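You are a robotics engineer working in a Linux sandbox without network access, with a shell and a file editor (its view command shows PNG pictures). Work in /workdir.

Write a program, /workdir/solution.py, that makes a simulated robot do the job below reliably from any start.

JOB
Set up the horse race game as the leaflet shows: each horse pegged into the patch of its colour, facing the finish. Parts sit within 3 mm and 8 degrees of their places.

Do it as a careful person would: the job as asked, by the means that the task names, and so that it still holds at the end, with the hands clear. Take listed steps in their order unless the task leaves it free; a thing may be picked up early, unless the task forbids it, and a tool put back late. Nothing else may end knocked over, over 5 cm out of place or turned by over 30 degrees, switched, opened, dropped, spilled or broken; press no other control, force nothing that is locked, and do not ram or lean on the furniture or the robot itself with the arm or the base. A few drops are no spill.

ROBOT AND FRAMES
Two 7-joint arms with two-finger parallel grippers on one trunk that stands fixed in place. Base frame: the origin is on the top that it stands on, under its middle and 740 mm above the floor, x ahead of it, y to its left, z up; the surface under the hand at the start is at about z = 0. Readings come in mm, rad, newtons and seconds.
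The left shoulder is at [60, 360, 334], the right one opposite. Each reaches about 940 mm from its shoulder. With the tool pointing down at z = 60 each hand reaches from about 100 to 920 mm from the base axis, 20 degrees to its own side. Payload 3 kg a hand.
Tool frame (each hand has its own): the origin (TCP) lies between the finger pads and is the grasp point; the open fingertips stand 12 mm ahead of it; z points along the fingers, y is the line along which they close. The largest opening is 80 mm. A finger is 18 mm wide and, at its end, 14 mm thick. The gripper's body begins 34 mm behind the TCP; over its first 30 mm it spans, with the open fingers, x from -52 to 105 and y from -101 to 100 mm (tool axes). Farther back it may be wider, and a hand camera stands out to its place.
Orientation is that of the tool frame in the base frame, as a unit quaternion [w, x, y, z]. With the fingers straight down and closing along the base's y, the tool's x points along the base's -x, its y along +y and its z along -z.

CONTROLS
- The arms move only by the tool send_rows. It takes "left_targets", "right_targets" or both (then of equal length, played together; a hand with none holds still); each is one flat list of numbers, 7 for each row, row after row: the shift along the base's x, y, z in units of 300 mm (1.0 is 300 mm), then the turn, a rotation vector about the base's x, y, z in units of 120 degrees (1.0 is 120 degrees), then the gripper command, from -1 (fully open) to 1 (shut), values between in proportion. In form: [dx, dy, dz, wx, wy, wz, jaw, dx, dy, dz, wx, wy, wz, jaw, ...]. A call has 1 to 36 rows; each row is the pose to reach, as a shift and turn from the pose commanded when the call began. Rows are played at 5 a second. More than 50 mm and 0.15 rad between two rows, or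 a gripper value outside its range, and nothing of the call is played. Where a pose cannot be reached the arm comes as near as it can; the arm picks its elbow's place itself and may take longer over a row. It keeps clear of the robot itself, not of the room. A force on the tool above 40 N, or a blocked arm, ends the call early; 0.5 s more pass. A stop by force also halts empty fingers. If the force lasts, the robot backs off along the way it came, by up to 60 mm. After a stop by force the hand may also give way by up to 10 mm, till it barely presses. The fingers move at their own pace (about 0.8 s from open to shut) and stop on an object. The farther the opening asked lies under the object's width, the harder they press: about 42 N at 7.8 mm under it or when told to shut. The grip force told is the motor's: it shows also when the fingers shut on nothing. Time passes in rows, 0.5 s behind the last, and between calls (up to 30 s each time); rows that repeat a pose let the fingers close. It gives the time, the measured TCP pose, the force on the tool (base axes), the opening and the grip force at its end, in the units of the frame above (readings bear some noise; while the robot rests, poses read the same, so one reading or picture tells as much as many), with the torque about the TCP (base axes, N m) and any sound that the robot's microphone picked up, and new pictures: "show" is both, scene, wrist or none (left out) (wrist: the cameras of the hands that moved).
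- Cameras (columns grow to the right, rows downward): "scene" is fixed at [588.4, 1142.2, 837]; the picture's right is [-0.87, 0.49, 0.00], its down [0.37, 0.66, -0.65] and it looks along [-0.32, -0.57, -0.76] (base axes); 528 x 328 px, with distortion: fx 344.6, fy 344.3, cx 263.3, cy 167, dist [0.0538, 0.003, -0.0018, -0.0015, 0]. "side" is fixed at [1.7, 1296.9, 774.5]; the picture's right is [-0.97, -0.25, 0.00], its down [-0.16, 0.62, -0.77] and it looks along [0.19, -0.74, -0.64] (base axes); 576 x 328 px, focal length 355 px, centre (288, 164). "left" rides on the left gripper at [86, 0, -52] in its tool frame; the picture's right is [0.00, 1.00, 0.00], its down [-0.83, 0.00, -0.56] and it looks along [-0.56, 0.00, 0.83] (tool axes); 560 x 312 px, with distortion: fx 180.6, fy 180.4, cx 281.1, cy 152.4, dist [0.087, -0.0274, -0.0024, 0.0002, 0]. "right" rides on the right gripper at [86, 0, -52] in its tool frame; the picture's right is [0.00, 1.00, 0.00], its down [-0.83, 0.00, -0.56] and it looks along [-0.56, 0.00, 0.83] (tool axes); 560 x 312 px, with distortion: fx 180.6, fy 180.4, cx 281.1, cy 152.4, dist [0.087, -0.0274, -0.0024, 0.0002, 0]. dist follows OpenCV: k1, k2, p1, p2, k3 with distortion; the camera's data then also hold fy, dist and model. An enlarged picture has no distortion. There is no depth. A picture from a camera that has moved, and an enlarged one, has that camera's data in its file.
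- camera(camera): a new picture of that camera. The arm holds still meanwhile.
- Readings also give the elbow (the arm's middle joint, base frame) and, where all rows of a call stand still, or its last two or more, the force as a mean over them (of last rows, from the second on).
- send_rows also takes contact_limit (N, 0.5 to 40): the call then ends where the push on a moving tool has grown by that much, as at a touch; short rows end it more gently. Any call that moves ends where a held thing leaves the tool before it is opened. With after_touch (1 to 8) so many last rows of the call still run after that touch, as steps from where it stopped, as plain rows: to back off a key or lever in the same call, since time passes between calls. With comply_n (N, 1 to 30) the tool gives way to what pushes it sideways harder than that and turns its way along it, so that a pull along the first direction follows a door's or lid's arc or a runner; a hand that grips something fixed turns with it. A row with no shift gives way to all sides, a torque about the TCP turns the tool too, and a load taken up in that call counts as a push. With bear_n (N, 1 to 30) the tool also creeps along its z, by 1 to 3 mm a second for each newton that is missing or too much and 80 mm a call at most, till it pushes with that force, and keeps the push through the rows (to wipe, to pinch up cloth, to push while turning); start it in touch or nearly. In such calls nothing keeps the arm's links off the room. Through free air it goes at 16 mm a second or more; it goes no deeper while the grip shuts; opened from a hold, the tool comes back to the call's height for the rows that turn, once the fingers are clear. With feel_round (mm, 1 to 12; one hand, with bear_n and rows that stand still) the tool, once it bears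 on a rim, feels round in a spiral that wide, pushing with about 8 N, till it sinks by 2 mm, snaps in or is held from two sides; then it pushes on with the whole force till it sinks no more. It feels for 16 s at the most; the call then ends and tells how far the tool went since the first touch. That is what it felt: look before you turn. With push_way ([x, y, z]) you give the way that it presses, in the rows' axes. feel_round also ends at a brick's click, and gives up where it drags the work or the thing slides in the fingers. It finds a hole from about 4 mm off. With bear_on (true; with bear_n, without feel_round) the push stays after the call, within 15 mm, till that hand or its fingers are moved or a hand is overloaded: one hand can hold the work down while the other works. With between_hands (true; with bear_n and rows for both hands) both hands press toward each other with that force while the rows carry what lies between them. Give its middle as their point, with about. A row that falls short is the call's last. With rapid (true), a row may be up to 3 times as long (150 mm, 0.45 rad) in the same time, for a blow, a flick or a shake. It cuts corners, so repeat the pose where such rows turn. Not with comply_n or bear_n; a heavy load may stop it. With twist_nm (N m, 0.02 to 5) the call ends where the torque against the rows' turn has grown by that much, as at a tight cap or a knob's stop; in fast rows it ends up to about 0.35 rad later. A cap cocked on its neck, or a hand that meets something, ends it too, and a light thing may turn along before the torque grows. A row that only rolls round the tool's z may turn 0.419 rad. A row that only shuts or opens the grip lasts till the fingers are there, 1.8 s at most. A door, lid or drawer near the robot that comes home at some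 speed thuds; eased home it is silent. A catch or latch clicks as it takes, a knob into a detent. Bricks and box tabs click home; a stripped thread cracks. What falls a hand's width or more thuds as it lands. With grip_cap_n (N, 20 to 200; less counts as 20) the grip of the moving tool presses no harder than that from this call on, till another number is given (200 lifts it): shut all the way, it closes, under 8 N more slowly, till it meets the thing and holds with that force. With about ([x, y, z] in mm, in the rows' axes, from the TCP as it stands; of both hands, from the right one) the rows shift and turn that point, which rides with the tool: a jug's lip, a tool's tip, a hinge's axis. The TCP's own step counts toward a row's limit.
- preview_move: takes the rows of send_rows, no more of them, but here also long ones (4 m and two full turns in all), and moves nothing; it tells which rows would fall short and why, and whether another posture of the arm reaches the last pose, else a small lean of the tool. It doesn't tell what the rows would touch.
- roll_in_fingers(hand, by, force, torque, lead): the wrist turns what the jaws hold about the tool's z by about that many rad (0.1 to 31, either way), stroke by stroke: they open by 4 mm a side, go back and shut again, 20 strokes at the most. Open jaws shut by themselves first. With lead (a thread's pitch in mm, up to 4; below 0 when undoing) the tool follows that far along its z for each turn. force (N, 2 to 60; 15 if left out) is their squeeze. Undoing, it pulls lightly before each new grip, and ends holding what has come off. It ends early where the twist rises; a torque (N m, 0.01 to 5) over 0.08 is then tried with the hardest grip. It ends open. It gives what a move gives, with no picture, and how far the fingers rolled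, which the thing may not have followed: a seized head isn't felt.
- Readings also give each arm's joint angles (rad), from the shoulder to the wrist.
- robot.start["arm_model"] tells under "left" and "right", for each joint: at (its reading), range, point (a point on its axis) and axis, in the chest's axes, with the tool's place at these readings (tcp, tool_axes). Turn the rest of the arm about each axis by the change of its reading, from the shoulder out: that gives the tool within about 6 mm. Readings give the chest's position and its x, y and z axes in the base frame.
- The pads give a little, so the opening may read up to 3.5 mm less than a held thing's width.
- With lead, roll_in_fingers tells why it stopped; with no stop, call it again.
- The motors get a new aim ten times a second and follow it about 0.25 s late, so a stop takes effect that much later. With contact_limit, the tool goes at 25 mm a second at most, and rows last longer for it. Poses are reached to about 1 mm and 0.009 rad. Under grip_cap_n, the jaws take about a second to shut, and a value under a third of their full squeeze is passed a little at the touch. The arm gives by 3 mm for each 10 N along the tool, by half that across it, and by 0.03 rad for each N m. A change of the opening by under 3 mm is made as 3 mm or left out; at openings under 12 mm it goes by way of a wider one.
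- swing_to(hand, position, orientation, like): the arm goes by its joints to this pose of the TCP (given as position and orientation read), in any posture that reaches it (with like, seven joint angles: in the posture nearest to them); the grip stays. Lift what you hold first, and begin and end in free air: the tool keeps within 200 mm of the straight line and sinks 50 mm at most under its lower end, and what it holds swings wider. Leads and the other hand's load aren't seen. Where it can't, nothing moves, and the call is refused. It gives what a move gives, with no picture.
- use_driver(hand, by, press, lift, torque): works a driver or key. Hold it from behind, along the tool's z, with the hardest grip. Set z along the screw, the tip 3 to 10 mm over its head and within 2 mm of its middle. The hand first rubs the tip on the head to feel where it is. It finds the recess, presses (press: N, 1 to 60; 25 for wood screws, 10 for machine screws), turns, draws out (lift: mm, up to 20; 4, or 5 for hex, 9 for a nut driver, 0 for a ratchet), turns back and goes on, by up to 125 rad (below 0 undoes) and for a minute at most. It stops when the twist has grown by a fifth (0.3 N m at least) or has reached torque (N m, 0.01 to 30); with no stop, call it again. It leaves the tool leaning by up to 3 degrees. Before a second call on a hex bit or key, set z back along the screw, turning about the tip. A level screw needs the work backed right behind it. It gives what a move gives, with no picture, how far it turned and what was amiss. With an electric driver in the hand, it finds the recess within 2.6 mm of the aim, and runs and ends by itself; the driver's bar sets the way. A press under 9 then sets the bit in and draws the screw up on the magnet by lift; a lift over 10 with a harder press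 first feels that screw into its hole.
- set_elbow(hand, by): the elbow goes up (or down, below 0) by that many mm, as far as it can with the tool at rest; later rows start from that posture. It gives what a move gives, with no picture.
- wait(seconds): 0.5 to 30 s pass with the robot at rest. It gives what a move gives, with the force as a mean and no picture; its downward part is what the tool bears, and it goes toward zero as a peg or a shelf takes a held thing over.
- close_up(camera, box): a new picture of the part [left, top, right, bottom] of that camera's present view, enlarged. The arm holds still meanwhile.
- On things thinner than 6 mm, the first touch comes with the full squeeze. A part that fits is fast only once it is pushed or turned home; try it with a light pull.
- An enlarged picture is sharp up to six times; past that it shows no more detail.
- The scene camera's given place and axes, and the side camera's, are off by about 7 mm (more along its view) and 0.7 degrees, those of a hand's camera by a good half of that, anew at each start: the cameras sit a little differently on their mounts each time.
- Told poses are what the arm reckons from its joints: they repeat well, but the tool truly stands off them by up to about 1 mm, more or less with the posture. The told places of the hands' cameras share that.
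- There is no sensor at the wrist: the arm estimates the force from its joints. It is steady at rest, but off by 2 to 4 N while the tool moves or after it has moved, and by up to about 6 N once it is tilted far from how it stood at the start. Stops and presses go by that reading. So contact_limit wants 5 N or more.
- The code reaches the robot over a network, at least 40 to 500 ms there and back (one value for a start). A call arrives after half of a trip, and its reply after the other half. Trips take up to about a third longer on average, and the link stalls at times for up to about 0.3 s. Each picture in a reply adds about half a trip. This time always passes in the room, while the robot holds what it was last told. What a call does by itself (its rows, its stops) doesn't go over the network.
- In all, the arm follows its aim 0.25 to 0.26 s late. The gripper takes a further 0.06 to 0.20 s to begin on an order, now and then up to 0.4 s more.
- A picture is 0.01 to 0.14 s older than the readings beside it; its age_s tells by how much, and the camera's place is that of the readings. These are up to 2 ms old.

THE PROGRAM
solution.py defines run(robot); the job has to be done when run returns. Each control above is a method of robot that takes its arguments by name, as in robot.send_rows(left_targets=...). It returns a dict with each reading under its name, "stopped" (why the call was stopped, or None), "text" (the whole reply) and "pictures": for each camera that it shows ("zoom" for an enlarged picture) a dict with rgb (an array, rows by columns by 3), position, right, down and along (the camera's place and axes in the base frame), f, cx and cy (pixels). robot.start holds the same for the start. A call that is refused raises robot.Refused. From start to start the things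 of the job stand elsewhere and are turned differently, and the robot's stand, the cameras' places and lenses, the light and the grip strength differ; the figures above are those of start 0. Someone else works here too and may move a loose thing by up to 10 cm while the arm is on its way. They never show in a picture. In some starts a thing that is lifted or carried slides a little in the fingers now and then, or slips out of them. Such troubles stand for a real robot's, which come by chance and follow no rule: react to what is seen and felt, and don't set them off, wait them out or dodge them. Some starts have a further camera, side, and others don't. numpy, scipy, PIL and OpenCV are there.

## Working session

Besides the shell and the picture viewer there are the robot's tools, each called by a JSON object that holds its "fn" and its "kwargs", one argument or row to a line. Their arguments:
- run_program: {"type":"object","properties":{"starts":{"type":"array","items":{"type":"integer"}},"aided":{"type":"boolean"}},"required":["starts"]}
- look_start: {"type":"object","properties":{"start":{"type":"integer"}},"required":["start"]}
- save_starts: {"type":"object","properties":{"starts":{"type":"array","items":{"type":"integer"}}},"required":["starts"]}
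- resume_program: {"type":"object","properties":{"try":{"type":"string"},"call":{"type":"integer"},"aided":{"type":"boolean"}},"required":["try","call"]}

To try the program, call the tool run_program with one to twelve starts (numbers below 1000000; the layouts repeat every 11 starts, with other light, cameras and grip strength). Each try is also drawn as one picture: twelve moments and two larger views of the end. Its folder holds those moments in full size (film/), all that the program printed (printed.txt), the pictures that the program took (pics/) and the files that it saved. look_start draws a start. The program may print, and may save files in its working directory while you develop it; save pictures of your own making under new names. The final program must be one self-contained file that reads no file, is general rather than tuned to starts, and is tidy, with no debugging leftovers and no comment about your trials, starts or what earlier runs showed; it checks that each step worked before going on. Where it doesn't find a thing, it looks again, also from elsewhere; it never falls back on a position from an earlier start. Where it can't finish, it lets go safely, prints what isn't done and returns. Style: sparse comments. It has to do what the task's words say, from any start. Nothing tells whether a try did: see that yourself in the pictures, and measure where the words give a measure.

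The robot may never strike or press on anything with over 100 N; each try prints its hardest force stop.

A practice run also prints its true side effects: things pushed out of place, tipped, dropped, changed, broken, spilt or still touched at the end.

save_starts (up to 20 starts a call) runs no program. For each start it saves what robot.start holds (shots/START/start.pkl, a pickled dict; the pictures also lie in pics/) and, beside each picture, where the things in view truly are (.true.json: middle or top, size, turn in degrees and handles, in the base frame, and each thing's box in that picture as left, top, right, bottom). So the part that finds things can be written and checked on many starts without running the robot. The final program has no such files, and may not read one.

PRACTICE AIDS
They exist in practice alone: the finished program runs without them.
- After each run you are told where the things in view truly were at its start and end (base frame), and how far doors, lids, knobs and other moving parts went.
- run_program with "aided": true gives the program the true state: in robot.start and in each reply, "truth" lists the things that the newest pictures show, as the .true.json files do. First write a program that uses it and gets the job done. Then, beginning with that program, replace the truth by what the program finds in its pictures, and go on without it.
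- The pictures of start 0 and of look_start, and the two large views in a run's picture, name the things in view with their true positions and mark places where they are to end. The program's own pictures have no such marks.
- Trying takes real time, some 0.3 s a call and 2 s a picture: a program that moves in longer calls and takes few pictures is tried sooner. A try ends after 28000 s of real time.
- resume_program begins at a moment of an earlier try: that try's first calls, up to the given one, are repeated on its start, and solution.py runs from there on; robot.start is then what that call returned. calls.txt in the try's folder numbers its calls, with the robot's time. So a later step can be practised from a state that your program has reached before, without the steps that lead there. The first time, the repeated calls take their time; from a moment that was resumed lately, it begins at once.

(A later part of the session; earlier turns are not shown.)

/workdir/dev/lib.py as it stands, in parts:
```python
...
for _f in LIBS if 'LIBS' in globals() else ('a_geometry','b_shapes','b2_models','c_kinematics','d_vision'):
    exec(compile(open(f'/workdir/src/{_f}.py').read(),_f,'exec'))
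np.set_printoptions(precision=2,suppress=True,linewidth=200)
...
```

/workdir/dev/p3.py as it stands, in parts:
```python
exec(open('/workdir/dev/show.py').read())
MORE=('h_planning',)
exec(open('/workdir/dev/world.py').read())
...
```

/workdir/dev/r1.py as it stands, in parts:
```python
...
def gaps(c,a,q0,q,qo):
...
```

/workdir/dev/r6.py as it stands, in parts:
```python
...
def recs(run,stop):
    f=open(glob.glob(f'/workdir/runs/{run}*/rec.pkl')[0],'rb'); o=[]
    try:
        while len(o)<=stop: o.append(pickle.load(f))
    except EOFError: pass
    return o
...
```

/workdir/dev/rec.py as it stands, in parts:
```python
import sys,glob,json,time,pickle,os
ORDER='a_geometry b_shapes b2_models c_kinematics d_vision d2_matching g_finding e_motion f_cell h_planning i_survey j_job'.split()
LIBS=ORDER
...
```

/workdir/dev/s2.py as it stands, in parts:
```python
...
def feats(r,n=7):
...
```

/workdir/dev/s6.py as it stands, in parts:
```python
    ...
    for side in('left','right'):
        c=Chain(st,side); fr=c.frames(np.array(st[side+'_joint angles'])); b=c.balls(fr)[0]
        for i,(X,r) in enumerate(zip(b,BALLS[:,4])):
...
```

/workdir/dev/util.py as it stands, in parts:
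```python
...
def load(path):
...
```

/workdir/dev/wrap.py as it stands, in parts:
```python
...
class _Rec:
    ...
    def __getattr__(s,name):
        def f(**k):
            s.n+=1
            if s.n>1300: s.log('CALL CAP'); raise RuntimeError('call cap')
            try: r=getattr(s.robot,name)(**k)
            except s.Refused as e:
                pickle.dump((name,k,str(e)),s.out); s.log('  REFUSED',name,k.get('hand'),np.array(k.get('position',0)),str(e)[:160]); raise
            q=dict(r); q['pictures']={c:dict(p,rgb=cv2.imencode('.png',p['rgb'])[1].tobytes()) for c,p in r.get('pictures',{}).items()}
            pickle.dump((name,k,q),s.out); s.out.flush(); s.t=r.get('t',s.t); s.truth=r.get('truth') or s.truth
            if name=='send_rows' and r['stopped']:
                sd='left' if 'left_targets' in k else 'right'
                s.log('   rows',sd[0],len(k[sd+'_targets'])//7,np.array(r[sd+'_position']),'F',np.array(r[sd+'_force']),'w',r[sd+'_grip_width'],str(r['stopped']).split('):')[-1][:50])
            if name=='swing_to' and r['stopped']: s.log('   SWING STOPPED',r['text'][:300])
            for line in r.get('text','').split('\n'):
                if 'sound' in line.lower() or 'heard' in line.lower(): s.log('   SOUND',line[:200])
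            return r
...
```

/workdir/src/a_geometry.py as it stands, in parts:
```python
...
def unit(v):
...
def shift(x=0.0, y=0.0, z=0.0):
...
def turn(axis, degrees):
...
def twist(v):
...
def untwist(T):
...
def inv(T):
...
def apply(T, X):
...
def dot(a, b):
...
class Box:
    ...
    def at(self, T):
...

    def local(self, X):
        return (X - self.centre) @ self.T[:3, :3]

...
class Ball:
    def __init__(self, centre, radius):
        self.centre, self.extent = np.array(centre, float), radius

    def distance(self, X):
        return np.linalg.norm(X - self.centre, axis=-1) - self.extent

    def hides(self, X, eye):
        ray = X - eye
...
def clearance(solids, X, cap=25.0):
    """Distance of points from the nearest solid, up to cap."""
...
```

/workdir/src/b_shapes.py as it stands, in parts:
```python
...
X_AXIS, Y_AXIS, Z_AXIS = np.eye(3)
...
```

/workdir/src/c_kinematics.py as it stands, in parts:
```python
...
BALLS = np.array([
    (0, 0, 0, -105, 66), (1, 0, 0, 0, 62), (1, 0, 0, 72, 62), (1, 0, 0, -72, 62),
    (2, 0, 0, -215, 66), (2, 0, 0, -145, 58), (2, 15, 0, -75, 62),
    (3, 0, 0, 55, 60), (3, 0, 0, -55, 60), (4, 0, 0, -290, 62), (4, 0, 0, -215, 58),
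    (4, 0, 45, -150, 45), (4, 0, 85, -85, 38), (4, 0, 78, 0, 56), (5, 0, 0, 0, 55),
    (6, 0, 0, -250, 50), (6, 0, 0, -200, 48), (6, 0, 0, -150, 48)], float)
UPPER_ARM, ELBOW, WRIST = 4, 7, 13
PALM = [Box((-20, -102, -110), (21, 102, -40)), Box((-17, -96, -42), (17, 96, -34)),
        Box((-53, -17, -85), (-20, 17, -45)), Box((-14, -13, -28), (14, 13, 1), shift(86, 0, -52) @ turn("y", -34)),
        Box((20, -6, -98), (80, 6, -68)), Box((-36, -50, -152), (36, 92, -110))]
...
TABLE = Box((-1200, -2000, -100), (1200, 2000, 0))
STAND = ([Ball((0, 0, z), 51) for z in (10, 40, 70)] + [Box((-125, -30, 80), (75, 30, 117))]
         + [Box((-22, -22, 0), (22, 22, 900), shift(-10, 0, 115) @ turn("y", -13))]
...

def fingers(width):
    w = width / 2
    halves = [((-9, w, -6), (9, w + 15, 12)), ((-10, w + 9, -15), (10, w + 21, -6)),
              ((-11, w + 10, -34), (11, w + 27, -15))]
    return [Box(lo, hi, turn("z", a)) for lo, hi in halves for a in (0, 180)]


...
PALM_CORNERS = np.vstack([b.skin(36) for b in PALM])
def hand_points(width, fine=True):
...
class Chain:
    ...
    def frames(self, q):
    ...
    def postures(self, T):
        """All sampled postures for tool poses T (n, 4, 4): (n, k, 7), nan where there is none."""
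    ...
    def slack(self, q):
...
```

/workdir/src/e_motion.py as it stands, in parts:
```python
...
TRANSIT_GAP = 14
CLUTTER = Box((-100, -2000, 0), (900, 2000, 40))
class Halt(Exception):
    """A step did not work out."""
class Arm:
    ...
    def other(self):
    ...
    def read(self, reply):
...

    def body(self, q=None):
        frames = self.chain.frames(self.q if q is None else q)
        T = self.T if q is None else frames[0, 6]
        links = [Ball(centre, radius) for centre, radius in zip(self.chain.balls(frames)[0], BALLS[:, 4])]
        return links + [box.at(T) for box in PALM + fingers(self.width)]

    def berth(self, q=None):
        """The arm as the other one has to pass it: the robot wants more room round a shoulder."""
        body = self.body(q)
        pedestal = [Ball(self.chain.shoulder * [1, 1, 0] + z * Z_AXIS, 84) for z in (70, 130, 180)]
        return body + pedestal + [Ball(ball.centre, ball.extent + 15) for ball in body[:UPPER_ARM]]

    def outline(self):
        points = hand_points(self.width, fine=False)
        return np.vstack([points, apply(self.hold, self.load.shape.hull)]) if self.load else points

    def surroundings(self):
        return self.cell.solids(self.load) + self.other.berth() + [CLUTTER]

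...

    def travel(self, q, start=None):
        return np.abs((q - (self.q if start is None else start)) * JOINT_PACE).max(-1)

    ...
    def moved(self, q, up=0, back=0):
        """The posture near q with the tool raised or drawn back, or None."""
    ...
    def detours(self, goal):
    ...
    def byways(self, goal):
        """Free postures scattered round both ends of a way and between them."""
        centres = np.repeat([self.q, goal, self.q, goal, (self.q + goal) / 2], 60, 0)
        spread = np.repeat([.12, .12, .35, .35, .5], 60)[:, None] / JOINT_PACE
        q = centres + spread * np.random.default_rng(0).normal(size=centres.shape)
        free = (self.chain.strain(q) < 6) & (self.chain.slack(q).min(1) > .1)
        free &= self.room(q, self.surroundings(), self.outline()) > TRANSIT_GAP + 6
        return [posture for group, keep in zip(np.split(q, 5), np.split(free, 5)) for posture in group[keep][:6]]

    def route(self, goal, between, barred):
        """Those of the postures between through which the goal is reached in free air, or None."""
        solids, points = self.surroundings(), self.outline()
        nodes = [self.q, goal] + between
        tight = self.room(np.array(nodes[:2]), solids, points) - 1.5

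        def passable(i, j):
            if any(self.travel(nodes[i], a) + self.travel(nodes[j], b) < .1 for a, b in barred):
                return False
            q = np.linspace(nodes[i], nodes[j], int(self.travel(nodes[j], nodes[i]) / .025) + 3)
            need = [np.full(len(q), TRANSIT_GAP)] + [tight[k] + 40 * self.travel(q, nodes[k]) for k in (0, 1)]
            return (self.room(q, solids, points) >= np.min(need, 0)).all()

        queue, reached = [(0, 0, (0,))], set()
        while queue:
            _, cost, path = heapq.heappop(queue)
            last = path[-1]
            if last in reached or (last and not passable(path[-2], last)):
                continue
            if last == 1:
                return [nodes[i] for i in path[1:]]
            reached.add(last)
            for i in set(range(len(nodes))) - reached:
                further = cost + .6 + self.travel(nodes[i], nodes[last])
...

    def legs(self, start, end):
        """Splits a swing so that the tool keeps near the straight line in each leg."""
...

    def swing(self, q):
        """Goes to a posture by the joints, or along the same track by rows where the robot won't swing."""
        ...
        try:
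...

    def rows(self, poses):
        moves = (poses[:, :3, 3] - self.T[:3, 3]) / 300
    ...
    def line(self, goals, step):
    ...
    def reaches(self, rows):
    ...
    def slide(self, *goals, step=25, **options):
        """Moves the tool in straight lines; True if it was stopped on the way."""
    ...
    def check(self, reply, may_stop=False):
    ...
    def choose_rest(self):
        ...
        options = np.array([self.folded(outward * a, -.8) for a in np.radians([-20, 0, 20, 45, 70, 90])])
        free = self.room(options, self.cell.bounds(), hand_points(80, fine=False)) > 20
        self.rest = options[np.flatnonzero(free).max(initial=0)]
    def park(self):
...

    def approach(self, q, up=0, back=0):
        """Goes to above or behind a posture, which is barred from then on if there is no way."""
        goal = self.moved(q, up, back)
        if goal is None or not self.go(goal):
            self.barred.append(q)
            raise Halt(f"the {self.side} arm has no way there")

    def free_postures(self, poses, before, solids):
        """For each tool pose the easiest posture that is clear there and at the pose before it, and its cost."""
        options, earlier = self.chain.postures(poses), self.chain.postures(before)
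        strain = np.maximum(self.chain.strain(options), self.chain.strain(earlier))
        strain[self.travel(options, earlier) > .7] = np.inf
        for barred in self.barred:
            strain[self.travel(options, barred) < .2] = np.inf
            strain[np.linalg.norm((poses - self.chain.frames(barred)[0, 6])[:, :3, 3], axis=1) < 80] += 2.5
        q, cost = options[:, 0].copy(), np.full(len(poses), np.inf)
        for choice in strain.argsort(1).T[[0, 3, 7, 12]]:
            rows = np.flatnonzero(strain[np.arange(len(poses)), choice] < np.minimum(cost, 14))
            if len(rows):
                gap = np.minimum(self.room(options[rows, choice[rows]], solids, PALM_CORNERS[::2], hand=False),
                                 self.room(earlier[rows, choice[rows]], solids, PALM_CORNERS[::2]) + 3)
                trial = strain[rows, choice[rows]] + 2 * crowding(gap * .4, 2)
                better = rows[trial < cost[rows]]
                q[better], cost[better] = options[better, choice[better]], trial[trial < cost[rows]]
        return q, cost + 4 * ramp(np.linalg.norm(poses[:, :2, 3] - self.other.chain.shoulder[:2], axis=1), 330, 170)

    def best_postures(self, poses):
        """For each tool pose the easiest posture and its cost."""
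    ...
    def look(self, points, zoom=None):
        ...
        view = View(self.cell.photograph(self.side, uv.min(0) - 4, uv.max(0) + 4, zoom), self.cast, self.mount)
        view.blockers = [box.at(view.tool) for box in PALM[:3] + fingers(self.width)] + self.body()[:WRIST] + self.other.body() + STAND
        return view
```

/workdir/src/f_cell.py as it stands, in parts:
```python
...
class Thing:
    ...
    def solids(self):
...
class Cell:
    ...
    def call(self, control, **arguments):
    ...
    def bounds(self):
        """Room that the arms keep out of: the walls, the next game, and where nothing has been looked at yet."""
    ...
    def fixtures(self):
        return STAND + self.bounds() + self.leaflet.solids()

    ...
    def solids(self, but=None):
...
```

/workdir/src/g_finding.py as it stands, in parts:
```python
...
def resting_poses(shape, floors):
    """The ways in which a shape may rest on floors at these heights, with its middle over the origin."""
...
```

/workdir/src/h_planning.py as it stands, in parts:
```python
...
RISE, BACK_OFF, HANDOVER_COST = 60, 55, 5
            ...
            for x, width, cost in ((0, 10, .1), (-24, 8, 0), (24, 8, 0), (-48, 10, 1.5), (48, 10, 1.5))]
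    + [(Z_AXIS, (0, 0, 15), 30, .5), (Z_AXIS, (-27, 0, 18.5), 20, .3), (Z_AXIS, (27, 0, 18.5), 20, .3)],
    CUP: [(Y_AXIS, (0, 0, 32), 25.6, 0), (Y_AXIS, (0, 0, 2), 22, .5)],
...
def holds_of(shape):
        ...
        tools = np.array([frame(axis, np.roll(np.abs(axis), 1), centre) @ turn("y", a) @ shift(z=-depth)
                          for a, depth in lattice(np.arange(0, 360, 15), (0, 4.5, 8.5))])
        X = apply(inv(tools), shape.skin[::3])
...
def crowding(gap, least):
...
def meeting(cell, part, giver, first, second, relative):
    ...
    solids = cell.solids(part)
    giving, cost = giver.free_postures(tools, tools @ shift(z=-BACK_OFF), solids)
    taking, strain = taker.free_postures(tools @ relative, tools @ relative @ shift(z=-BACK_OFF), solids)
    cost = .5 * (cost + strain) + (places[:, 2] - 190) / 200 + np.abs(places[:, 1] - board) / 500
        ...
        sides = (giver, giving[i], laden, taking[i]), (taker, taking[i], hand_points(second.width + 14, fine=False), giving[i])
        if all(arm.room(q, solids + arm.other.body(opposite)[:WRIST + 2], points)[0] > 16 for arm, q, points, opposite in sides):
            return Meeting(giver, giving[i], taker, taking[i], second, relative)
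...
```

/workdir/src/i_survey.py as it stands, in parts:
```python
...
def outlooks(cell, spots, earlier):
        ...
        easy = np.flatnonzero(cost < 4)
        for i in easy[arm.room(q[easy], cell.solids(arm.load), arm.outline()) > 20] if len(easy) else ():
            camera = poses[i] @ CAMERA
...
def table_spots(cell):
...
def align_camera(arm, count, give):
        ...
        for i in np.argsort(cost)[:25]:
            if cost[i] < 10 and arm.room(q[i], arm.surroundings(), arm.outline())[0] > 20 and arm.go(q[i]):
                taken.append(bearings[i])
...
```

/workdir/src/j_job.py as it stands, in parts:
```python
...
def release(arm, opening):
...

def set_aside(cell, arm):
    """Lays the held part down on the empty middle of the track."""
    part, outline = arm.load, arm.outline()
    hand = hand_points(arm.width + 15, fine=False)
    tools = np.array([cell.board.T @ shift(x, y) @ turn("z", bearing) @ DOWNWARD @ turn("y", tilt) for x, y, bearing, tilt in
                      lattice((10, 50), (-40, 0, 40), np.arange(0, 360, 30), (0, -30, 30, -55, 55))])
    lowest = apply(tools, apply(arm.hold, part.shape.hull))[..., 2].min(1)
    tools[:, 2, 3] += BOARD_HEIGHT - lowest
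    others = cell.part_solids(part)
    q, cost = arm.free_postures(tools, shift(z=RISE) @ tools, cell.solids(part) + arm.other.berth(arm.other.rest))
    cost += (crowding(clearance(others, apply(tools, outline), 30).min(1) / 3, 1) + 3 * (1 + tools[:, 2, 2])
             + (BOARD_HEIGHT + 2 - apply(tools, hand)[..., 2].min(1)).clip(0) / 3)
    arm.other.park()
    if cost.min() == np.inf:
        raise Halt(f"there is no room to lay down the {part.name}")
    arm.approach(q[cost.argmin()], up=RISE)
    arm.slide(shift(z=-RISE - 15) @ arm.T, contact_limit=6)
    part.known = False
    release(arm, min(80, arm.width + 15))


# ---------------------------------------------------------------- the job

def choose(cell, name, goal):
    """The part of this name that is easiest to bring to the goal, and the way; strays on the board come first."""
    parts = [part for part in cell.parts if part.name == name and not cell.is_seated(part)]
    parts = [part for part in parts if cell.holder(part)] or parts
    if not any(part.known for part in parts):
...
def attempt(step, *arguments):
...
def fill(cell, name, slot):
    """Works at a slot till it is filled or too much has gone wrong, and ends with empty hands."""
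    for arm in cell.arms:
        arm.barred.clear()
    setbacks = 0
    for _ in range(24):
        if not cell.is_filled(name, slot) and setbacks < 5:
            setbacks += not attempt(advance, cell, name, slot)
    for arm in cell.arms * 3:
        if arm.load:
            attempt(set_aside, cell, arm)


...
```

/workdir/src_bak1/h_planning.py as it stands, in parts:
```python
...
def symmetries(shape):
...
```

```bash
cd /workdir; cat > dev/s8.py <<'E'
exec(open('/workdir/dev/s2.py').read().split("if __name__=='__main__':\n    for r in D")[0])
D,MN,ON=pickle.load(open('/workdir/dev/cache/probeG.pkl','rb')); np.set_printoptions(precision=0)
rows=[];seen=[]
for r in D:
    if r['ok'] or r['G'][1:].min()>34:
        if not r['ok'] and any(np.abs(r['q']-s).max()<.03 for s in seen): continue
        if not r['ok']: seen.append(r['q'])
        q=r['q1'] if r['ok'] else r['q']; F=CH[r['side']].frames(np.linspace(r['q0'],q,25))[:,6]; g=F[:,2,:3]
        a0=np.degrees(np.arccos((g@g[0]).clip(-1,1))); a1=np.degrees(np.arccos((g@g[-1]).clip(-1,1)))
        rows.append((r['ok'],bool(r.get('load')),a0.max(),a0[-1],np.minimum(a0,a1).max(),a0.max()-a0[-1],(a0+a1).max()-a0[-1],np.degrees(np.arccos(-g[:,2])).max()))
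R=np.array(rows,float)
print('refused\n',R[R[:,0]==0])
for L in(1,0):
    A=R[(R[:,0]==1)&(R[:,1]==L)]; print('ok load',L,len(A)); print(np.sort(A[:,2:],0)[-8:].T)
E
python3 dev/s8.py
```

```text
refused
 [[  0.   0.   5.   5.   2.   0.   0.   5.]
 [  0.   1.  40.  40.  21.   0.   4.  36.]
 [  0.   1.  30.  28.  21.   2.  16.  28.]
 [  0.   1.  24.  24.  12.   0.   2.  28.]
 [  0.   1.  66.  66.  52.   0.  46.  57.]
 [  0.   1. 109. 105.  79.   4.  56.  57.]
 [  0.   1.  22.   0.  22.  22.  44.  24.]
 [  0.   1.  32.  31.  21.   1.  13.  29.]
 [  0.   1.  23.  23.  12.   0.   2.  29.]
 [  0.   1.  77.  76.  63.   1.  58.  60.]
 [  0.   1.  37.  37.  21.   0.   8.  53.]
 [  0.   1.  44.  44.  23.   0.   4.  56.]
 [  0.   1.  14.  14.  10.   1.   7.  35.]
 [  0.   1.  44.  44.  22.   0.   4.  39.]
 [  0.   1.  66.  66.  51.   0.  60.  54.]
 [  0.   1.  52.  52.  41.   0.  47.  43.]
 [  0.   1.  56.  50.  43.   6.  39.  39.]
 [  0.   1.  46.  46.  25.   0.   5.  39.]
 [  0.   1.  25.  25.  12.   0.   1.  39.]
 [  0.   1.  56.  56.  32.   0.  14.  58.]
 [  0.   1. 122. 122.  62.   0.   5.  91.]
 [  0.   1.  49.  49.  25.   0.   4.  49.]
 [  0.   1.  14.   6.  14.   8.  27.  63.]
 [  0.   1.  14.  14.   7.   0.   0.  63.]]
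ok load 1 153
[[ 65.  68.  74.  74.  75.  79.  81.  92.]
 [ 65.  68.  74.  74.  75.  79.  81.  92.]
 [ 33.  34.  36.  38.  40.  41.  42.  47.]
 [  2.   2.   2.   3.   4.  12.  15.  15.]
 [ 16.  17.  18.  20.  26.  29.  30.  34.]
 [ 80.  81.  90.  90.  91.  91. 124. 124.]]
ok load 0 1611
[[ 81.  88. 102. 111. 114. 128. 129. 152.]
 [ 81.  88. 102. 111. 114. 125. 128. 144.]
 [ 50.  51.  56.  62.  63.  65.  83.  97.]
 [ 11.  11.  12.  13.  15.  16.  16.  16.]
 [ 35.  36.  36.  37.  39.  45.  56.  91.]
 [134. 137. 139. 140. 141. 142. 142. 142.]]
```

```bash
cd /workdir; cat > dev/s9.py <<'E'
exec(open('/workdir/dev/s2.py').read().split("if __name__=='__main__':\n    for r in D")[0])
D,MN,ON=pickle.load(open('/workdir/dev/cache/probeG.pkl','rb')); np.set_printoptions(precision=1)
rows=[];seen=[]
for r in D:
    if r['ok'] or r['G'][1:].min()>34:
        if not r['ok'] and any(np.abs(r['q']-s).max()<.03 for s in seen): continue
        if not r['ok']: seen.append(r['q'])
        q=r['q1'] if r['ok'] else r['q']; F=CH[r['side']].frames(np.linspace(r['q0'],q,25))[:,6]; t=np.linspace(0,1,25)
        w=untwist(inv(F[0])@F[-1])[3:]; dev=max(np.linalg.norm(untwist(inv(F[0]@twist(np.r_[0,0,0,w*s]))@f)[3:]) for s,f in zip(t,F))*57.3
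        tilt=np.degrees(np.arccos(-F[:,2,2])); z=F[:,:3,2]
        zd=np.degrees(np.arccos(dot(z,unit(np.outer(1-t,z[0])+np.outer(t,z[-1]))).clip(-1,1))).max()
        rows.append((r['ok'],bool(r.get('load')),dev,zd,tilt[0],tilt[-1],tilt.max()-max(tilt[0],tilt[-1]),min(tilt[0],tilt[-1])-tilt.min(),r['q0'][4],q[4],r['q0'][5],q[5]))
R=np.array(rows,float)
print('refused\n',R[R[:,0]==0][:,1:])
for L in(1,0):
    A=R[(R[:,0]==1)&(R[:,1]==L)]; print('ok load',L,len(A)); print(np.sort(A[:,[2,3,6,7]],0)[-8:].T)
    print(A[(np.abs(A[:,8]-A[:,9])>.6)&(A[:,10:].min(1)<.3)][:14,2:])
E
python3 dev/s9.py | sed 's/\. / /g; s/  */ /g'
```

```text
refused
 [[ 0 0.3 0.4 0.1 4.7 0 0 2.1 2.4 -0.3 -0.3]
 [ 1 9.3 12.9 14.9 35.9 0 5.2 -2.5 -1.2 -0.5 0.4]
 [ 1 4.3 11.3 27.9 0.4 0 0 1.2 2.8 -0.1 -0.5]
 [ 1 0.5 2.9 27.9 20.3 0 0 1.2 2 -0.1 -0.3]
 [ 1 179.5 4.8 12.2 57.4 0 0 0.3 1.4 0.5 1 ]
 [ 1 179.9 0.1 52.6 56.8 0 0 0.1 0 -0.3 -0.1]
 [ 1 177.6 28.4 14.9 15.1 8.6 11.5 -0.2 2.4 0.7 -0.3]
 [ 1 3 11.2 25.7 14.1 3.1 0 -1.1 -2.3 0.2 -0.4]
 [ 1 0.5 2.7 25.7 27.8 0.9 0 -1.1 -1.7 0.2 -0.1]
 [ 1 175.8 7.8 18.6 59.9 0 0 -2.5 -1.2 -0.4 0.3]
 [ 1 8.9 13.7 18.6 52.6 0.7 0 -2.5 -1.2 -0.4 0.4]
 [ 1 11 8.9 52.9 45.6 3 0 -1.3 -1.8 0.4 -0.1]
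 [ 1 7.1 5.7 35.3 23.2 0 0 -2.2 -2.3 -0.4 -0.4]
 [ 1 7.4 9 28.9 37.4 1.4 0 -2.5 -1.2 -0.3 0.5]
 [ 1 175.3 19.9 14.6 53 1.2 12.3 0.4 -2.4 0.6 -0.2]
 [ 1 176.4 21.9 14.6 38.2 4.6 12.9 0.4 -2.4 0.6 -0.2]
 [ 1 179.5 14.6 36.5 14.2 2.5 0 -1.1 -2.7 0 -0.5]
 [ 1 0.7 3.9 36.5 34.9 2.5 0 -1.1 -1.9 0 -0.2]
 [ 1 0.2 1 36.5 38.9 0 0 -1.1 -1.5 0 -0.1]
 [ 1 13.7 2.1 8.5 57.7 0 0 -2.6 -2.1 -0.4 -0 ]
 [ 1 9.7 4.4 57.7 90.5 0 0 -2.1 -1.7 -0 0.3]
 [ 1 13.1 15.1 17.8 49.3 0 6.1 -2.5 -2.4 -0.5 -0.2]
 [ 1 16.3 18.4 49.7 44 13 0 -2.5 -1 -0.4 0.5]
 [ 1 4.4 5 49.7 62.5 0.1 0 -2.5 -1.7 -0.4 0 ]]
ok load 1 153
[[ 14.4 14.9 19 178.9 179 179.3 180 180 ]
 [ 10 10.4 11.6 12.6 13 15.9 16.3 29.8]
 [ 1.1 1.1 1.4 1.5 2 2.3 8.3 10.4]
 [ 6.6 8.2 9.1 9.5 11.3 13.1 13.3 32.2]]
[[ 2.2 3.2 14.9 22.8 0 5 -2.5 -1.8 -0.5 -0 ]
 [ 5 4 35.9 15 0 9.1 -1.2 0 0.4 0.1]
 [180 11.6 0.1 27.9 0 0 -0.3 1.2 0.4 -0.1]
 [ 1.6 2.8 20.1 0.5 0 0 2 2.7 -0.3 -0.5]
 [ 7 6.6 14.9 21.2 0 13.3 -0.2 0.8 0.7 0.3]
 [ 1.2 3.1 21.2 25.1 0.7 0 0.8 1.6 0.3 -0 ]
 [ 4.2 29.8 29.9 29.8 0.9 0.1 1.2 0.2 1.6 0.3]
 [ 2.7 4.3 20 30.4 0.1 0 0.3 1 0.6 0.2]
 [ 2.9 3.1 30.4 21 0 0 1 1.7 0.2 -0.1]
 [ 0.7 1.5 21 14.8 0 1.8 1.7 2.5 -0.1 -0.3]
 [ 8.5 9.5 15.4 25.7 0 6.6 0.1 -1.1 0.8 0.2]
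 [ 2 3.1 18.6 45.8 0 0 -2.5 -1.9 -0.4 -0 ]
 [ 2.3 2.8 28.9 36.3 0 0 -2.5 -1.9 -0.3 0.1]
 [ 1.5 2.4 36.3 37.6 1.4 0 -1.9 -1.2 0.1 0.5]]
ok load 0 1611
[[180 180 180 180 180 180 180 180 ]
 [ 22.3 22.7 23.6 25.7 27.5 29.7 42.4 43.9]
 [ 5.8 5.8 8 8.5 8.7 9.1 12.7 13.8]
 [ 15.1 15.2 16 16.7 17.7 19.2 23 26.1]]
[[16.9 21.6 41.2 0.2 3.7 0 -0.8 -2.4 0.7 -0.3]
 [12 18 8.8 39.8 1.3 0 -2.8 -1.2 -0.4 0.5]
 [ 7.2 9.6 30.4 0.1 0 0 1.1 2.1 0.5 -0.3]
 [16.5 18.6 29.3 0.1 0 0 2.5 0.8 -0.3 0.6]
 [19.8 17.9 39.3 0 0.2 0 1.4 2.4 0.6 -0.4]
 [16.9 14.6 11.2 0.2 9.1 0 2.4 0.7 -0.3 0.5]
 [13.6 16.7 37.5 0.1 2.4 0 1.4 2.4 0.6 -0.3]
 [ 5.5 8.3 11.6 32.7 0 0 2.3 1.2 -0.3 0.4]
 [11.3 15.8 31 3.5 0 2.2 1.2 2.4 0.5 -0.4]
 [18.1 19 4.2 6.3 13.8 1.8 2.5 0.8 -0.3 0.5]
 [ 2.3 2.7 24.1 29.5 0 0.9 0.2 1 0.2 0.4]
 [ 0.7 0.6 45.7 56.7 0 0 1 1.7 0.1 0.1]
 [19.2 18.6 56.5 35 0 1.7 1.1 0.3 0.1 1.9]
 [ 0.2 0.7 32.6 39.7 0 0 -0.3 -1 0.3 0.3]]
```

```bash
cd /workdir; for r in 017_start0 017_start8 014_start10 014_start11 014_start3 014_start30 014_start4 014_start6 014_start9 015_start3; do echo $r $(stat -c %y runs/$r/solution.py | cut -c12-19) $(stat -c %y runs/$r/pics/001_*.png | cut -c12-19) $(stat -c %y runs/$r/printed.txt | cut -c12-19) $(stat -c %y runs/$r/log.txt 2>/dev/null| cut -c12-19) $(wc -l < runs/$r/calls.txt) $(ls runs/$r/pics/*.png | wc -l); done; grep -E "===|REVIEW|end|stock|align|board" runs/017_start0/log.txt | cut -c1-110 | grep -v "fit " | head -50
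```

```text
017_start0 19:52:03 00:00:00 20:17:08 20:17:08 631 197
017_start8 19:52:03 00:00:00 21:44:44 21:44:45 2624 263
014_start10 18:10:09 00:00:00 18:10:09 18:11:45 68 42
014_start11 18:10:26 00:00:00 18:10:27 18:11:48 63 40
014_start3 18:10:04 00:00:00 18:10:04 18:11:32 67 42
014_start30 18:10:08 00:00:00 18:10:08 18:11:45 82 46
014_start4 18:10:35 00:00:00 18:10:35 18:11:49 67 43
014_start6 18:10:09 00:00:00 18:10:10 18:11:29 62 38
014_start9 18:10:35 00:00:00 18:10:35 18:11:58 73 47
015_start3 19:01:04 00:00:00 19:17:20 19:17:20 514 175
   1    0.0    5    search board [(0.9, 334, 461, 11), (0.89, 334, 461, 11), (0.51, 334, 461, 11), (0.51, 334,
  11   18.7   10    search board [(0.99, 319, 465, 11), (0.99, 320, 465, 11), (0.5, 319, 465, 11), (0.5, 319, 
  11   18.7   10 board 1 [319.5 464.8  22.2] -91.5
  18   37.6   11 align left True [-0.5 -3.1 -3.5  0.1  0.1  0.1] [319.4 470.   22.1] -91.4
  23   50.5   12 align right True [-0.3  2.8  0.1 -0.1 -0.  -0.4] [319.4 470.   22.1] -91.4
  70   89.5   52 stock; missing ['fence', 'fence'] True
 118  162.5   71 stock; missing [] True
 118  162.5   71 ===  yellow horse [-132.   18.    0.]
 131  196.5   74 stock; missing [] True
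 139  207.2   77 stock; missing [] True
 186  311.0   90 ===  blue horse [-68.  54.   0.]
 201  337.5   92 ===  red horse [-132.   90.    0.]
 217  364.5   94 ===  black horse [-68. -90.   0.]
 232  389.7   96 ===  orange horse [-132.  -54.    0.]
 253  420.9   97 ===  purple horse [-68. -18.   0.]
 272  455.0  101 ===  fence [-104.  122.    0.]
 293  494.6  107 ===  fence [ 24. 122.   0.]
 311  543.4  110 ===  fence [-104. -122.    0.]
 414  725.0  150 stock; missing [] True
 424  750.6  164 ===  fence [  24. -122.    0.]
 478  854.5  237 ===  cup [158.  18.   0.]
 495  879.6  243    search board [(1.0, 315, 467, 11), (1.0, 315, 467, 11), (0.6, 315, 475, 11), (0.52, 315, 4
 495  879.6  243 board 1 [315.4 467.1  22.3] -91.1
 495  879.6  243 HALT in place the board was not where it had been
 504  900.5  244 ===  post [116. 122.   0.]
 520  931.8  252 ===  post [ 116. -122.    0.]
 541  978.4  259 ===  beam [116.   0.  76.]
 561 1015.7  262 REVIEW
 566 1018.3  265 ===  fence [-104. -122.    0.]
 596 1087.3  278 ===  fence [  24. -122.    0.]
 646 1179.2  320 ===  beam [116.   0.  76.]
 665 1211.5  322 REVIEW
 670 1213.9  325 ===  fence [  24. -122.    0.]
 675 1219.1  325 stock; missing [] True
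 724 1310.0  369 ===  post [ 116. -122.    0.]
 724 1310.0  369 REVIEW
 732 1327.2  372 end
```

```bash
cd /workdir; cat > dev/s10.py <<'E'
exec(open('/workdir/dev/s2.py').read().split("if __name__=='__main__':\n    for r in D")[0])
def recs(run,stop):
    f=open(glob.glob(f'/workdir/runs/{run}*/rec.pkl')[0],'rb'); o=[]
    try:
        while len(o)<=stop: o.append(pickle.load(f))
    except EOFError: pass
    return o
out=[]
for run in('015_start3','016_start3','017_start0','017_start8'):
    for n,(name,k,r) in enumerate(recs(run,800)[1:],1):
        if name=='send_rows' and not isinstance(r,str):
            s='left' if 'left_targets' in k else 'right'; o='left' if s=='right' else 'right'
            if len(k[s+'_targets'])==7: continue
            q=np.array(r[s+'_joint angles']); G=feats(dict(side=s,ok=False,q0=q,q=q,qo=np.array(r[o+'_joint angles']),w=r[s+'_grip_width'],wo=r[o+'_grip_width']),1)[0]
            short=[l for l in r['text'].split('\n') if 'short' in l]
            out.append((G,run,n,short,r[s+'_position']))
for j,name in enumerate(ON[:11]+['s0','s1','s2','s3']):
    j=ON.index(name); a=sorted(out,key=lambda x:x[0][:,j].min())[:5]
    print(name,[(round(x[0][:,j].min()),MN[x[0][:,j].argmin()],x[1][-6:],x[2],'SHORT' if x[3] else '') for x in a])
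print([x[1:] for x in out if x[3]][:8])
E
python3 dev/s10.py | cut -c1-600
```

```text
Traceback (most recent call last):
  File "/workdir/dev/s10.py", line 10, in <module>
    for n,(name,k,r) in enumerate(recs(run,800)[1:],1):
                                  ~~~~^^^^^^^^^
  File "/workdir/dev/s10.py", line 3, in recs
    f=open(glob.glob(f'/workdir/runs/{run}*/rec.pkl')[0],'rb'); o=[]
           ~~~~~~~~~~~~~~~~~~~~~~~~~~~~~~~~~~~~~~~~~~^^^
IndexError: list index out of range
```

```bash
cd /workdir; sed -i "s/'016_start3',//" dev/s10.py; python3 dev/s10.py | cut -c1-900
```

```text
tr_low [(36, 'coupl', 'start3', 383, ''), (38, 'palm', 'start0', 403, ''), (41, 'palm', 'start3', 283, ''), (43, 'palm2', 'start0', 381, ''), (54, 'palm2', 'start0', 333, '')]
tr_bar [(22, 'coupl', 'start3', 383, ''), (27, 'coupl', 'start3', 385, ''), (28, 'coupl', 'start3', 381, ''), (28, 'cam', 'start8', 292, ''), (31, 'palm2', 'start0', 381, '')]
mast [(1, 'b13', 'start3', 381, ''), (2, 'b13', 'start3', 383, ''), (3, 'b13', 'start3', 385, ''), (9, 'b13', 'start3', 283, ''), (12, 'b13', 'start3', 285, '')]
own_col [(22, 'palm2', 'start8', 386, ''), (23, 'fing', 'start8', 378, ''), (26, 'palm', 'start3', 115, ''), (31, 'palm2', 'start8', 380, ''), (32, 'palm', 'start8', 283, '')]
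own_foot [(15, 'palm2', 'start8', 386, ''), (18, 'palm', 'start8', 378, ''), (27, 'palm2', 'start8', 380, ''), (55, 'palm', 'start3', 115, ''), (60, 'palm', 'start0', 221, '')]
oth_col [(25, 'palm', 'start3', 442, ''), (35, 'palm', 'start3', 460, ''), (37, 'cam', 'start0', 403, ''), (45, 'cam', 'start0', 405, ''), (46, 'palm', 'start3', 456, '')]
oth_foot [(37, 'cam', 'start0', 403, ''), (39, 'cam', 'start0', 405, ''), (66, 'fing', 'start3', 283, ''), (74, 'palm2', 'start3', 442, ''), (78, 'coupl', 'start3', 456, '')]
o0 [(22, 'palm', 'start3', 442, ''), (44, 'top', 'start3', 460, ''), (52, 'top', 'start3', 456, ''), (53, 'b15', 'start0', 403, ''), (53, 'b13', 'start8', 356, '')]
o1 [(52, 'b15', 'start0', 405, ''), (60, 'palm', 'start3', 442, ''), (63, 'b13', 'start8', 313, ''), (64, 'b13', 'start8', 356, ''), (64, 'b13', 'start8', 360, '')]
o2 [(6, 'b13', 'start8', 360, ''), (6, 'b13', 'start8', 356, ''), (7, 'b13', 'start8', 313, ''), (9, 'b13', 'start8', 352, ''), (10, 'b13', 'start8', 309, '')]
o3 [(42, 'b13', 'start0', 556, ''), (43, 'b13', 'start0', 503, ''), (43, 'b13', 'start0', 558, ''), (45, 'b13', 'start0', 490, ''), (47, 'b13', 'start0', 560, '')]
s0 [(34, 'palm', 'start8', 285, ''), (48, 'palm', 'start3', 117, ''), (52, 'cam', 'start8', 219, ''), (52, 'palm', 'start8', 281, ''), (53, 'cam', 'start8', 215, '')]
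s1 [(49, 'b12', 'start0', 326, ''), (51, 'b12', 'start0', 391, ''), (52, 'b12', 'start0', 367, ''), (52, 'b12', 'start0', 381, ''), (52, 'b12', 'start0', 364, '')]
s2 [(17, 'b12', 'start8', 215, ''), (21, 'b15', 'start0', 231, ''), (23, 'b12', 'start8', 217, ''), (24, 'b12', 'start8', 219, ''), (30, 'b15', 'start0', 227, '')]
s3 [(11, 'b12', 'start0', 391, ''), (11, 'b12', 'start0', 381, ''), (12, 'b12', 'start0', 354, ''), (12, 'b12', 'start0', 350, ''), (13, 'b12', 'start0', 377, '')]
[]
```

```bash
cd /workdir; rm -rf src_bak3; cp -r src src_bak3; python3 - <<'E'
import re
def sub(f,a,b,n=1):
    s=open('src/'+f+'.py').read(); assert s.count(a)>=1,(f,a); assert n!=1 or s.count(a)==1,(f,a,s.count(a)); open('src/'+f+'.py','w').write(s.replace(a,b))
def between(f,a,b,new):
    s=open('src/'+f+'.py').read(); i=s.index(a); j=s.index(b,i) if b else len(s); open('src/'+f+'.py','w').write(s[:i]+new+s[j:])
sub('a_geometry','''    def local(self, X):''','''    def grown(self, margin):
        return Box(-self.half - margin, self.half + margin, self.T)

    def local(self, X):''')
sub('a_geometry','''        self.centre, self.extent = np.array(centre, float), radius

''','''        self.centre, self.extent = np.array(centre, float), radius

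    def grown(self, margin):
        return Ball(self.centre, self.extent + margin)

''')
between('c_kinematics','STAND = (','\n\ndef fingers','''TRUNK = [Ball((0, 0, z), 51) for z in (10, 40, 70)] + [
    Box((-125, -30, 80), (75, 30, 117)), Box((-22, -22, 0), (22, 22, 900), shift(-10, 0, 115) @ turn("y", -13))]
COLUMNS = [Ball((60, y, z), r) for y in (-360, 360) for z, r in ((0, 78), (40, 75), (80, 70), (125, 64), (170, 60))]
FEET = [Box((-94, y - w, 0), (60, y + w, z)) for y in (-360, 360) for w, z in ((95, 25), (70, 110))]
STAND = TRUNK + COLUMNS + FEET
# The robot keeps this far from its own parts.
KEEP_OFF = [solid.grown(margin) for group, margin in ((TRUNK, 4), (COLUMNS, 15), (FEET, 8)) for solid in group]
''')
between('e_motion','    def berth(','    def outline','''    def berth(self, q=None):
        """The arm and the stand as the other arm has to pass them."""
        return KEEP_OFF + [solid.grown(10) for solid in self.body(q)]

''')
between('e_motion','    def surroundings(','    def travel','''    def gaps(self, q, points, *groups):
        """For each posture its least gap to the arm itself and to each group of solids."""
        frames = self.chain.frames(q)
        balls, X, radii = self.chain.balls(frames), apply(frames[:, 6], points), BALLS[:, 4]
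        own = [np.linalg.norm(X - balls[:, i, None], axis=-1) - radii[i] for i in range(WRIST - 1)]
        own += [np.linalg.norm(balls[:, WRIST:] - balls[:, i, None], axis=-1) - radii[i] - radii[WRIST:] for i in range(ELBOW)]
        others = [[clearance(solids, X), clearance(solids, balls[:, UPPER_ARM:], 95) - radii[UPPER_ARM:]] for solids in groups]
        return np.column_stack([np.hstack(gaps).min(1) for gaps in [own] + others])

    def room(self, q, points, solids):
        return self.gaps(q, points, solids).min(1)

    def is_free(self, q):
        """Which postures are well up in free air while the other arm rests."""
        return self.room(q, self.outline(), self.cell.solids(self.load) + self.other.berth(self.other.rest) + [CLUTTER]) > TRANSIT_GAP + 6

''')
sub('e_motion','''        free = (self.chain.strain(q) < 6) & (self.chain.slack(q).min(1) > .1)
        free &= self.room(q, self.surroundings(), self.outline()) > TRANSIT_GAP + 6
''','''        free = (self.chain.strain(q) < 6) & (self.chain.slack(q).min(1) > .1) & self.is_free(q)
''')
between('e_motion','        solids, points = self.surroundings(), self.outline()','        queue, reached','''        groups, points = (self.cell.solids(self.load), self.other.berth(), [CLUTTER]), self.outline()
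        nodes = [self.q, goal] + between
        tight = self.gaps(np.array(nodes[:2]), points, *groups) - 1.5
        if tight[1, :-1].min() < 0:
            return None

        def passable(i, j):
            if any(self.travel(nodes[i], a) + self.travel(nodes[j], b) < .1 for a, b in barred):
                return False
            q = np.linspace(nodes[i], nodes[j], int(self.travel(nodes[j], nodes[i]) / .025) + 3)
            need = np.minimum(*(tight[k] + 40 * self.travel(q, nodes[k])[:, None] for k in (0, 1)))
            return (self.gaps(q, points, *groups) >= np.minimum(need, TRANSIT_GAP)).all()

''')
between('e_motion','    def swing(self','    def rows(self','''    def trace(self, q):
        """Rows along the track that the tool takes in a swing."""
        track = self.chain.frames(np.linspace(self.q, q, 200))[:, 6]
        steps = np.array([untwist(step) for step in inv(track[:-1]) @ track[1:]])
        length = np.cumsum(np.maximum(np.linalg.norm(steps[:, :3], axis=1) / 36, np.linalg.norm(steps[:, 3:], axis=1) / .11))
        marks = np.linspace(0, length[-1], int(length[-1]) + 2)[1:37]
        return self.rows(track[1:][np.searchsorted(length, marks - 1e-9)])

    def swing(self, q):
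        """Goes to a posture by the joints, or by rows where the robot won't swing; False if it will do neither."""
        T = self.chain.frames(q)[0, 6]
        try:
            reply = self.cell.call("swing_to", hand=self.side, position=T[:3, 3].tolist(), like=q.tolist(),
                                   orientation=np.roll(Rotation.from_matrix(T[:3, :3]).as_quat(), 1).tolist())
        except self.cell.robot.Refused:
            rows = self.trace(q)
            if not self.reaches(rows):
                return False
            reply = self.cell.call("send_rows", **rows)
        self.check(reply)
        return True

    def follow(self, path):
        """Swings through postures till the arm has strayed from them; gives a stretch that was refused, if any."""
        for goal in path:
            start = self.q
            for q in self.legs(start, goal):
                if not self.swing(q):
                    return [(start, goal), (self.q, goal)]
                if self.travel(q) > .2:
                    return []
        return []

    def go(self, goal):
        """Brings the arm to a posture, or one with the same tool pose, through free air; False if there is no way."""
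        barred, T = [], self.chain.frames(goal)[0, 6]
        for _ in range(7):
            between = self.detours(goal)
            path = self.route(goal, between, barred) or self.route(goal, between + self.byways(goal), barred)
            if not path or len(barred) > 6:
                break
            barred += self.follow(path)
            if np.abs(apply(self.T, PALM_CORNERS) - apply(T, PALM_CORNERS)).max() < 8:
                return True
        return False

''')
sub('e_motion','free = self.room(options, self.cell.bounds(), hand_points(80, fine=False)) > 20','free = self.room(options, hand_points(80, fine=False), self.cell.bounds()) > 20')
between('e_motion','    def approach(','    def best_postures','''    def approach(self, q, up=0, back=0):
        """Goes to above or behind a posture, which is barred from then on if there is no way right up to it."""
        goal = self.moved(q, up, back)
        if goal is None or not self.go(goal) or not self.reaches(self.line(self.chain.frames(q)[:, 6], 25)):
            self.barred.append(q)
            raise Halt(f"the {self.side} arm has no way there")

    def free_postures(self, poses, before, things, robot):
        """For each tool pose the easiest posture that is clear there and at the pose before it, and its cost."""
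        options, earlier = self.chain.postures(poses), self.chain.postures(before)
        strain, hand = np.maximum(self.chain.strain(options), self.chain.strain(earlier)), hand_points(30, fine=False)
        strain[self.travel(options, earlier) > .7] = np.inf
        for barred in self.barred:
            strain[self.travel(options, barred) < .2] = np.inf
            strain[np.linalg.norm((poses - self.chain.frames(barred)[0, 6])[:, :3, 3], axis=1) < 80] += 2.5
        q, cost = options[:, 0].copy(), np.full(len(poses), np.inf)
        for choice in strain.argsort(1).T[[0, 3, 7, 12]]:
            rows = np.flatnonzero(strain[np.arange(len(poses)), choice] < np.minimum(cost, 14))
            if len(rows):
                there, above = options[rows, choice[rows]], earlier[rows, choice[rows]]
                gap = np.min([self.room(there, hand[:0], things), self.room(there, hand, robot), self.room(above, hand, things + robot)], 0)
                trial = strain[rows, choice[rows]] + 2 * crowding(gap * .4, 1.6)
                better = rows[trial < cost[rows]]
                q[better], cost[better] = options[better, choice[better]], trial[trial < cost[rows]]
        return q, cost

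''')
sub('f_cell','return STAND + self.bounds() + self.leaflet.solids()','return self.bounds() + self.leaflet.solids()')
sub('h_planning','cell.solids(part) + arm.other.berth(arm.other.rest))','cell.solids(part), arm.other.berth(arm.other.rest))')
sub('h_planning','tools @ shift(z=-BACK_OFF), solids)','tools @ shift(z=-BACK_OFF), solids, KEEP_OFF)')
sub('h_planning','relative @ shift(z=-BACK_OFF), solids)','relative @ shift(z=-BACK_OFF), solids, KEEP_OFF)')
sub('h_planning','if all(arm.room(q, solids + arm.other.body(opposite)[:WRIST + 2], points)[0] > 16 for arm, q, points, opposite in sides):',
 'if all(arm.room(q, points, solids + arm.other.berth(opposite)[:len(KEEP_OFF) + WRIST + 2])[0] > TRANSIT_GAP\n               for arm, q, points, opposite in sides):')
sub('i_survey','easy[arm.room(q[easy], cell.solids(arm.load), arm.outline()) > 20]','easy[arm.is_free(q[easy])]')
sub('i_survey','arm.room(q[i], arm.surroundings(), arm.outline())[0] > 20','arm.is_free(q[i])[0]')
E
grep -n "surroundings\|\.room(" src/*.py; cat dev/show.py dev/p3.py; python3 - <<'E'
exec(open('/workdir/dev/rec.py').read())
print(len(hand_points(30,False)),len(PALM_CORNERS),len(hand_points(30)))
E
```

```text
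src/e_motion.py:75:        return self.room(q, self.outline(), self.cell.solids(self.load) + self.other.berth(self.other.rest) + [CLUTTER]) > TRANSIT_GAP + 6
src/e_motion.py:237:        free = self.room(options, hand_points(80, fine=False), self.cell.bounds()) > 20
src/e_motion.py:263:                gap = np.min([self.room(there, hand[:0], things), self.room(there, hand, robot), self.room(above, hand, things + robot)], 0)
src/h_planning.py:133:        if all(arm.room(q, points, solids + arm.other.berth(opposite)[:len(KEEP_OFF) + WRIST + 2])[0] > TRANSIT_GAP
def show(c,p,way):
    if not way[1]: return 'NO WAY'
    o=f'{way[0]:.1f}'
    for st in way[1]:
        if isinstance(st,Station):
            if st.T is None: continue
            o+=f' [{st.arm.side[0]} c{st.cost:.1f} tilt{angle(st.T[:3,2],-Z_AXIS):.0f} roll{np.degrees(np.arcsin(st.T[2,1])):.0f} at{inv(st.hold.T)[:3,3].round()} w{st.hold.width:.0f}+{st.opening-st.hold.width:.0f}]'
        else: o+=f' <meet {st.giver.chain.frames(st.giving)[0,6,:3,3].round()} w{st.hold.width:.0f}>'
    return o
exec(open('/workdir/dev/show.py').read())
MORE=('h_planning',)
exec(open('/workdir/dev/world.py').read())
c=world(11)
p=[p for p in c.parts if p.name=='fence' and p.centre[2]<8][0]; print(p.T)
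holds=holds_of(FENCE)
for b in range(3):
    found=approaches(c,p,p.T,holds,SKEWS[b],False); print(b,len(found))
    tools=np.array([r[2] for r in found])
    for arm in c.arms:
        for nm,S in(('berth',arm.other.berth(arm.other.rest)),('body',arm.other.body(arm.other.rest))):
            q,cost=arm.free_postures(tools,shift(z=RISE)@tools,c.solids(p)+S); i=np.argsort(cost+[r[0] for r in found])[:3]
            print(arm.side,nm,np.isfinite(cost).sum(),cost[i],[round(found[k][0],1) for k in i],q[i[0]],tools[i[0],:3,2])
for n,G in SLOTS[6:10]: print(show(c,p,plan(c,p,c.board.T@G)))
216 160 1110
```

```bash
cd /workdir; cat > dev/ed.py <<'E'
def sub(f,a,b,n=1):
    s=open('/workdir/src/'+f+'.py').read(); assert s.count(a)>=1,(f,a); assert n!=1 or s.count(a)==1,(f,a,s.count(a)); open('/workdir/src/'+f+'.py','w').write(s.replace(a,b))
def between(f,a,b,new):
    s=open('/workdir/src/'+f+'.py').read(); i=s.index(a); j=s.index(b,i) if b else len(s); open('/workdir/src/'+f+'.py','w').write(s[:i]+new+s[j:])
E
python3 - <<'E'
exec(open('/workdir/dev/ed.py').read())
between('e_motion','    def body(self','    def outline','''    def links(self, q=None):
        centres = self.chain.balls(self.chain.frames(self.q if q is None else q))[0]
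        return [Ball(centre, radius) for centre, radius in zip(centres, BALLS[:, 4])]

    def hand(self, q=None):
        T = self.T if q is None else self.chain.frames(q)[0, 6]
        return [box.at(T) for box in PALM + fingers(self.width)]

    def body(self):
        return self.links() + self.hand()

    def berth(self, q=None):
        """The arm and the stand as the other arm has to pass them."""
        return KEEP_OFF + [ball.grown(10) for ball in self.links(q)] + self.hand(q)

''')
sub('e_motion','self.body()[:WRIST]','self.links()[:WRIST]')
sub('h_planning','''if all(arm.room(q, points, solids + arm.other.berth(opposite)[:len(KEEP_OFF) + WRIST + 2])[0] > TRANSIT_GAP
               for arm, q, points, opposite in sides):''','''if all(arm.room(q, points, solids + KEEP_OFF + arm.other.links(opposite)[:WRIST + 2])[0] > 22 for arm, q, points, opposite in sides):''')
sub('h_planning','(0, 4.5, 8.5))])','(0, 4.5, 8.5) + (13,) * bool(axis[2]))])')
sub('h_planning','+ [(Z_AXIS, (0, 0, 15), 30, .5), (Z_AXIS, (-27, 0, 18.5), 20, .3), (Z_AXIS, (27, 0, 18.5), 20, .3)],','+ [(Z_AXIS, (0, 0, 15), 30, .5), (Z_AXIS, (-30, 0, 18.5), 20, .3), (Z_AXIS, (30, 0, 18.5), 20, .3)],')
between('j_job','def set_aside(','\n\n# ---','''def set_aside(cell, arm):
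    """Lays the held part down on a free spot of the table."""
    part, things, opening = arm.load, cell.solids(arm.load), min(80, arm.width + 14)
    rests = np.array([T for T in resting_poses(part.shape, [0])] * 2)
    rests = rests @ part.shape.symmetries[np.arange(len(rests)) * len(part.shape.symmetries) // len(rests)]
    spots = table_spots(cell)
    spots = spots[clearance(things[1:] + KEEP_OFF, spots, 45) > 40]
    rng = np.random.default_rng(len(arm.barred))
    poses = np.array([shift(*spot[:2]) @ turn("z", rng.uniform(0, 360)) @ rng.choice(rests) for spot in rng.choice(spots, 1500)])
    tools = poses @ inv(arm.hold)
    free = (tools[:, 2, 2] < -.4) & (clearance(things[1:] + KEEP_OFF, apply(poses, part.shape.hull)).min(1) > 15)
    tools = tools[free & (clearance(things, apply(tools, hand_points(opening, fine=False))).min(1) > 1)][:200]
    q, cost = arm.free_postures(tools, shift(z=RISE) @ tools, things, arm.other.berth(arm.other.rest))
    if not np.isfinite(cost).any():
        raise Halt(f"there is no room to lay down the {part.name}")
    arm.other.park()
    arm.approach(q[cost.argmin()], up=RISE)
    put_down(arm)


def put_down(arm):
    """Lowers the held part till it bears on something, and lets go."""
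    part = arm.load
    arm.slide(shift(z=-apply(part.T, part.shape.hull)[:, 2].min() - 5) @ arm.T, contact_limit=6)
    part.known = False
    release(arm, min(80, arm.width + 14))
''')
sub('j_job','''    for arm in cell.arms * 3:
        if arm.load:
            attempt(set_aside, cell, arm)
''','''    for arm in cell.arms:
        for _ in range(3):
            if arm.load:
                attempt(set_aside, cell, arm)
        if arm.load:
            attempt(put_down, arm)
''')
E
sed -n '/^def set_aside/,/^def put_down/p' src/j_job.py | head -8
```

```text
def set_aside(cell, arm):
    """Lays the held part down on a free spot of the table."""
    part, things, opening = arm.load, cell.solids(arm.load), min(80, arm.width + 14)
    rests = np.array([T for T in resting_poses(part.shape, [0])] * 2)
    rests = rests @ part.shape.symmetries[np.arange(len(rests)) * len(part.shape.symmetries) // len(rests)]
    spots = table_spots(cell)
    spots = spots[clearance(things[1:] + KEEP_OFF, spots, 45) > 40]
    rng = np.random.default_rng(len(arm.barred))
```

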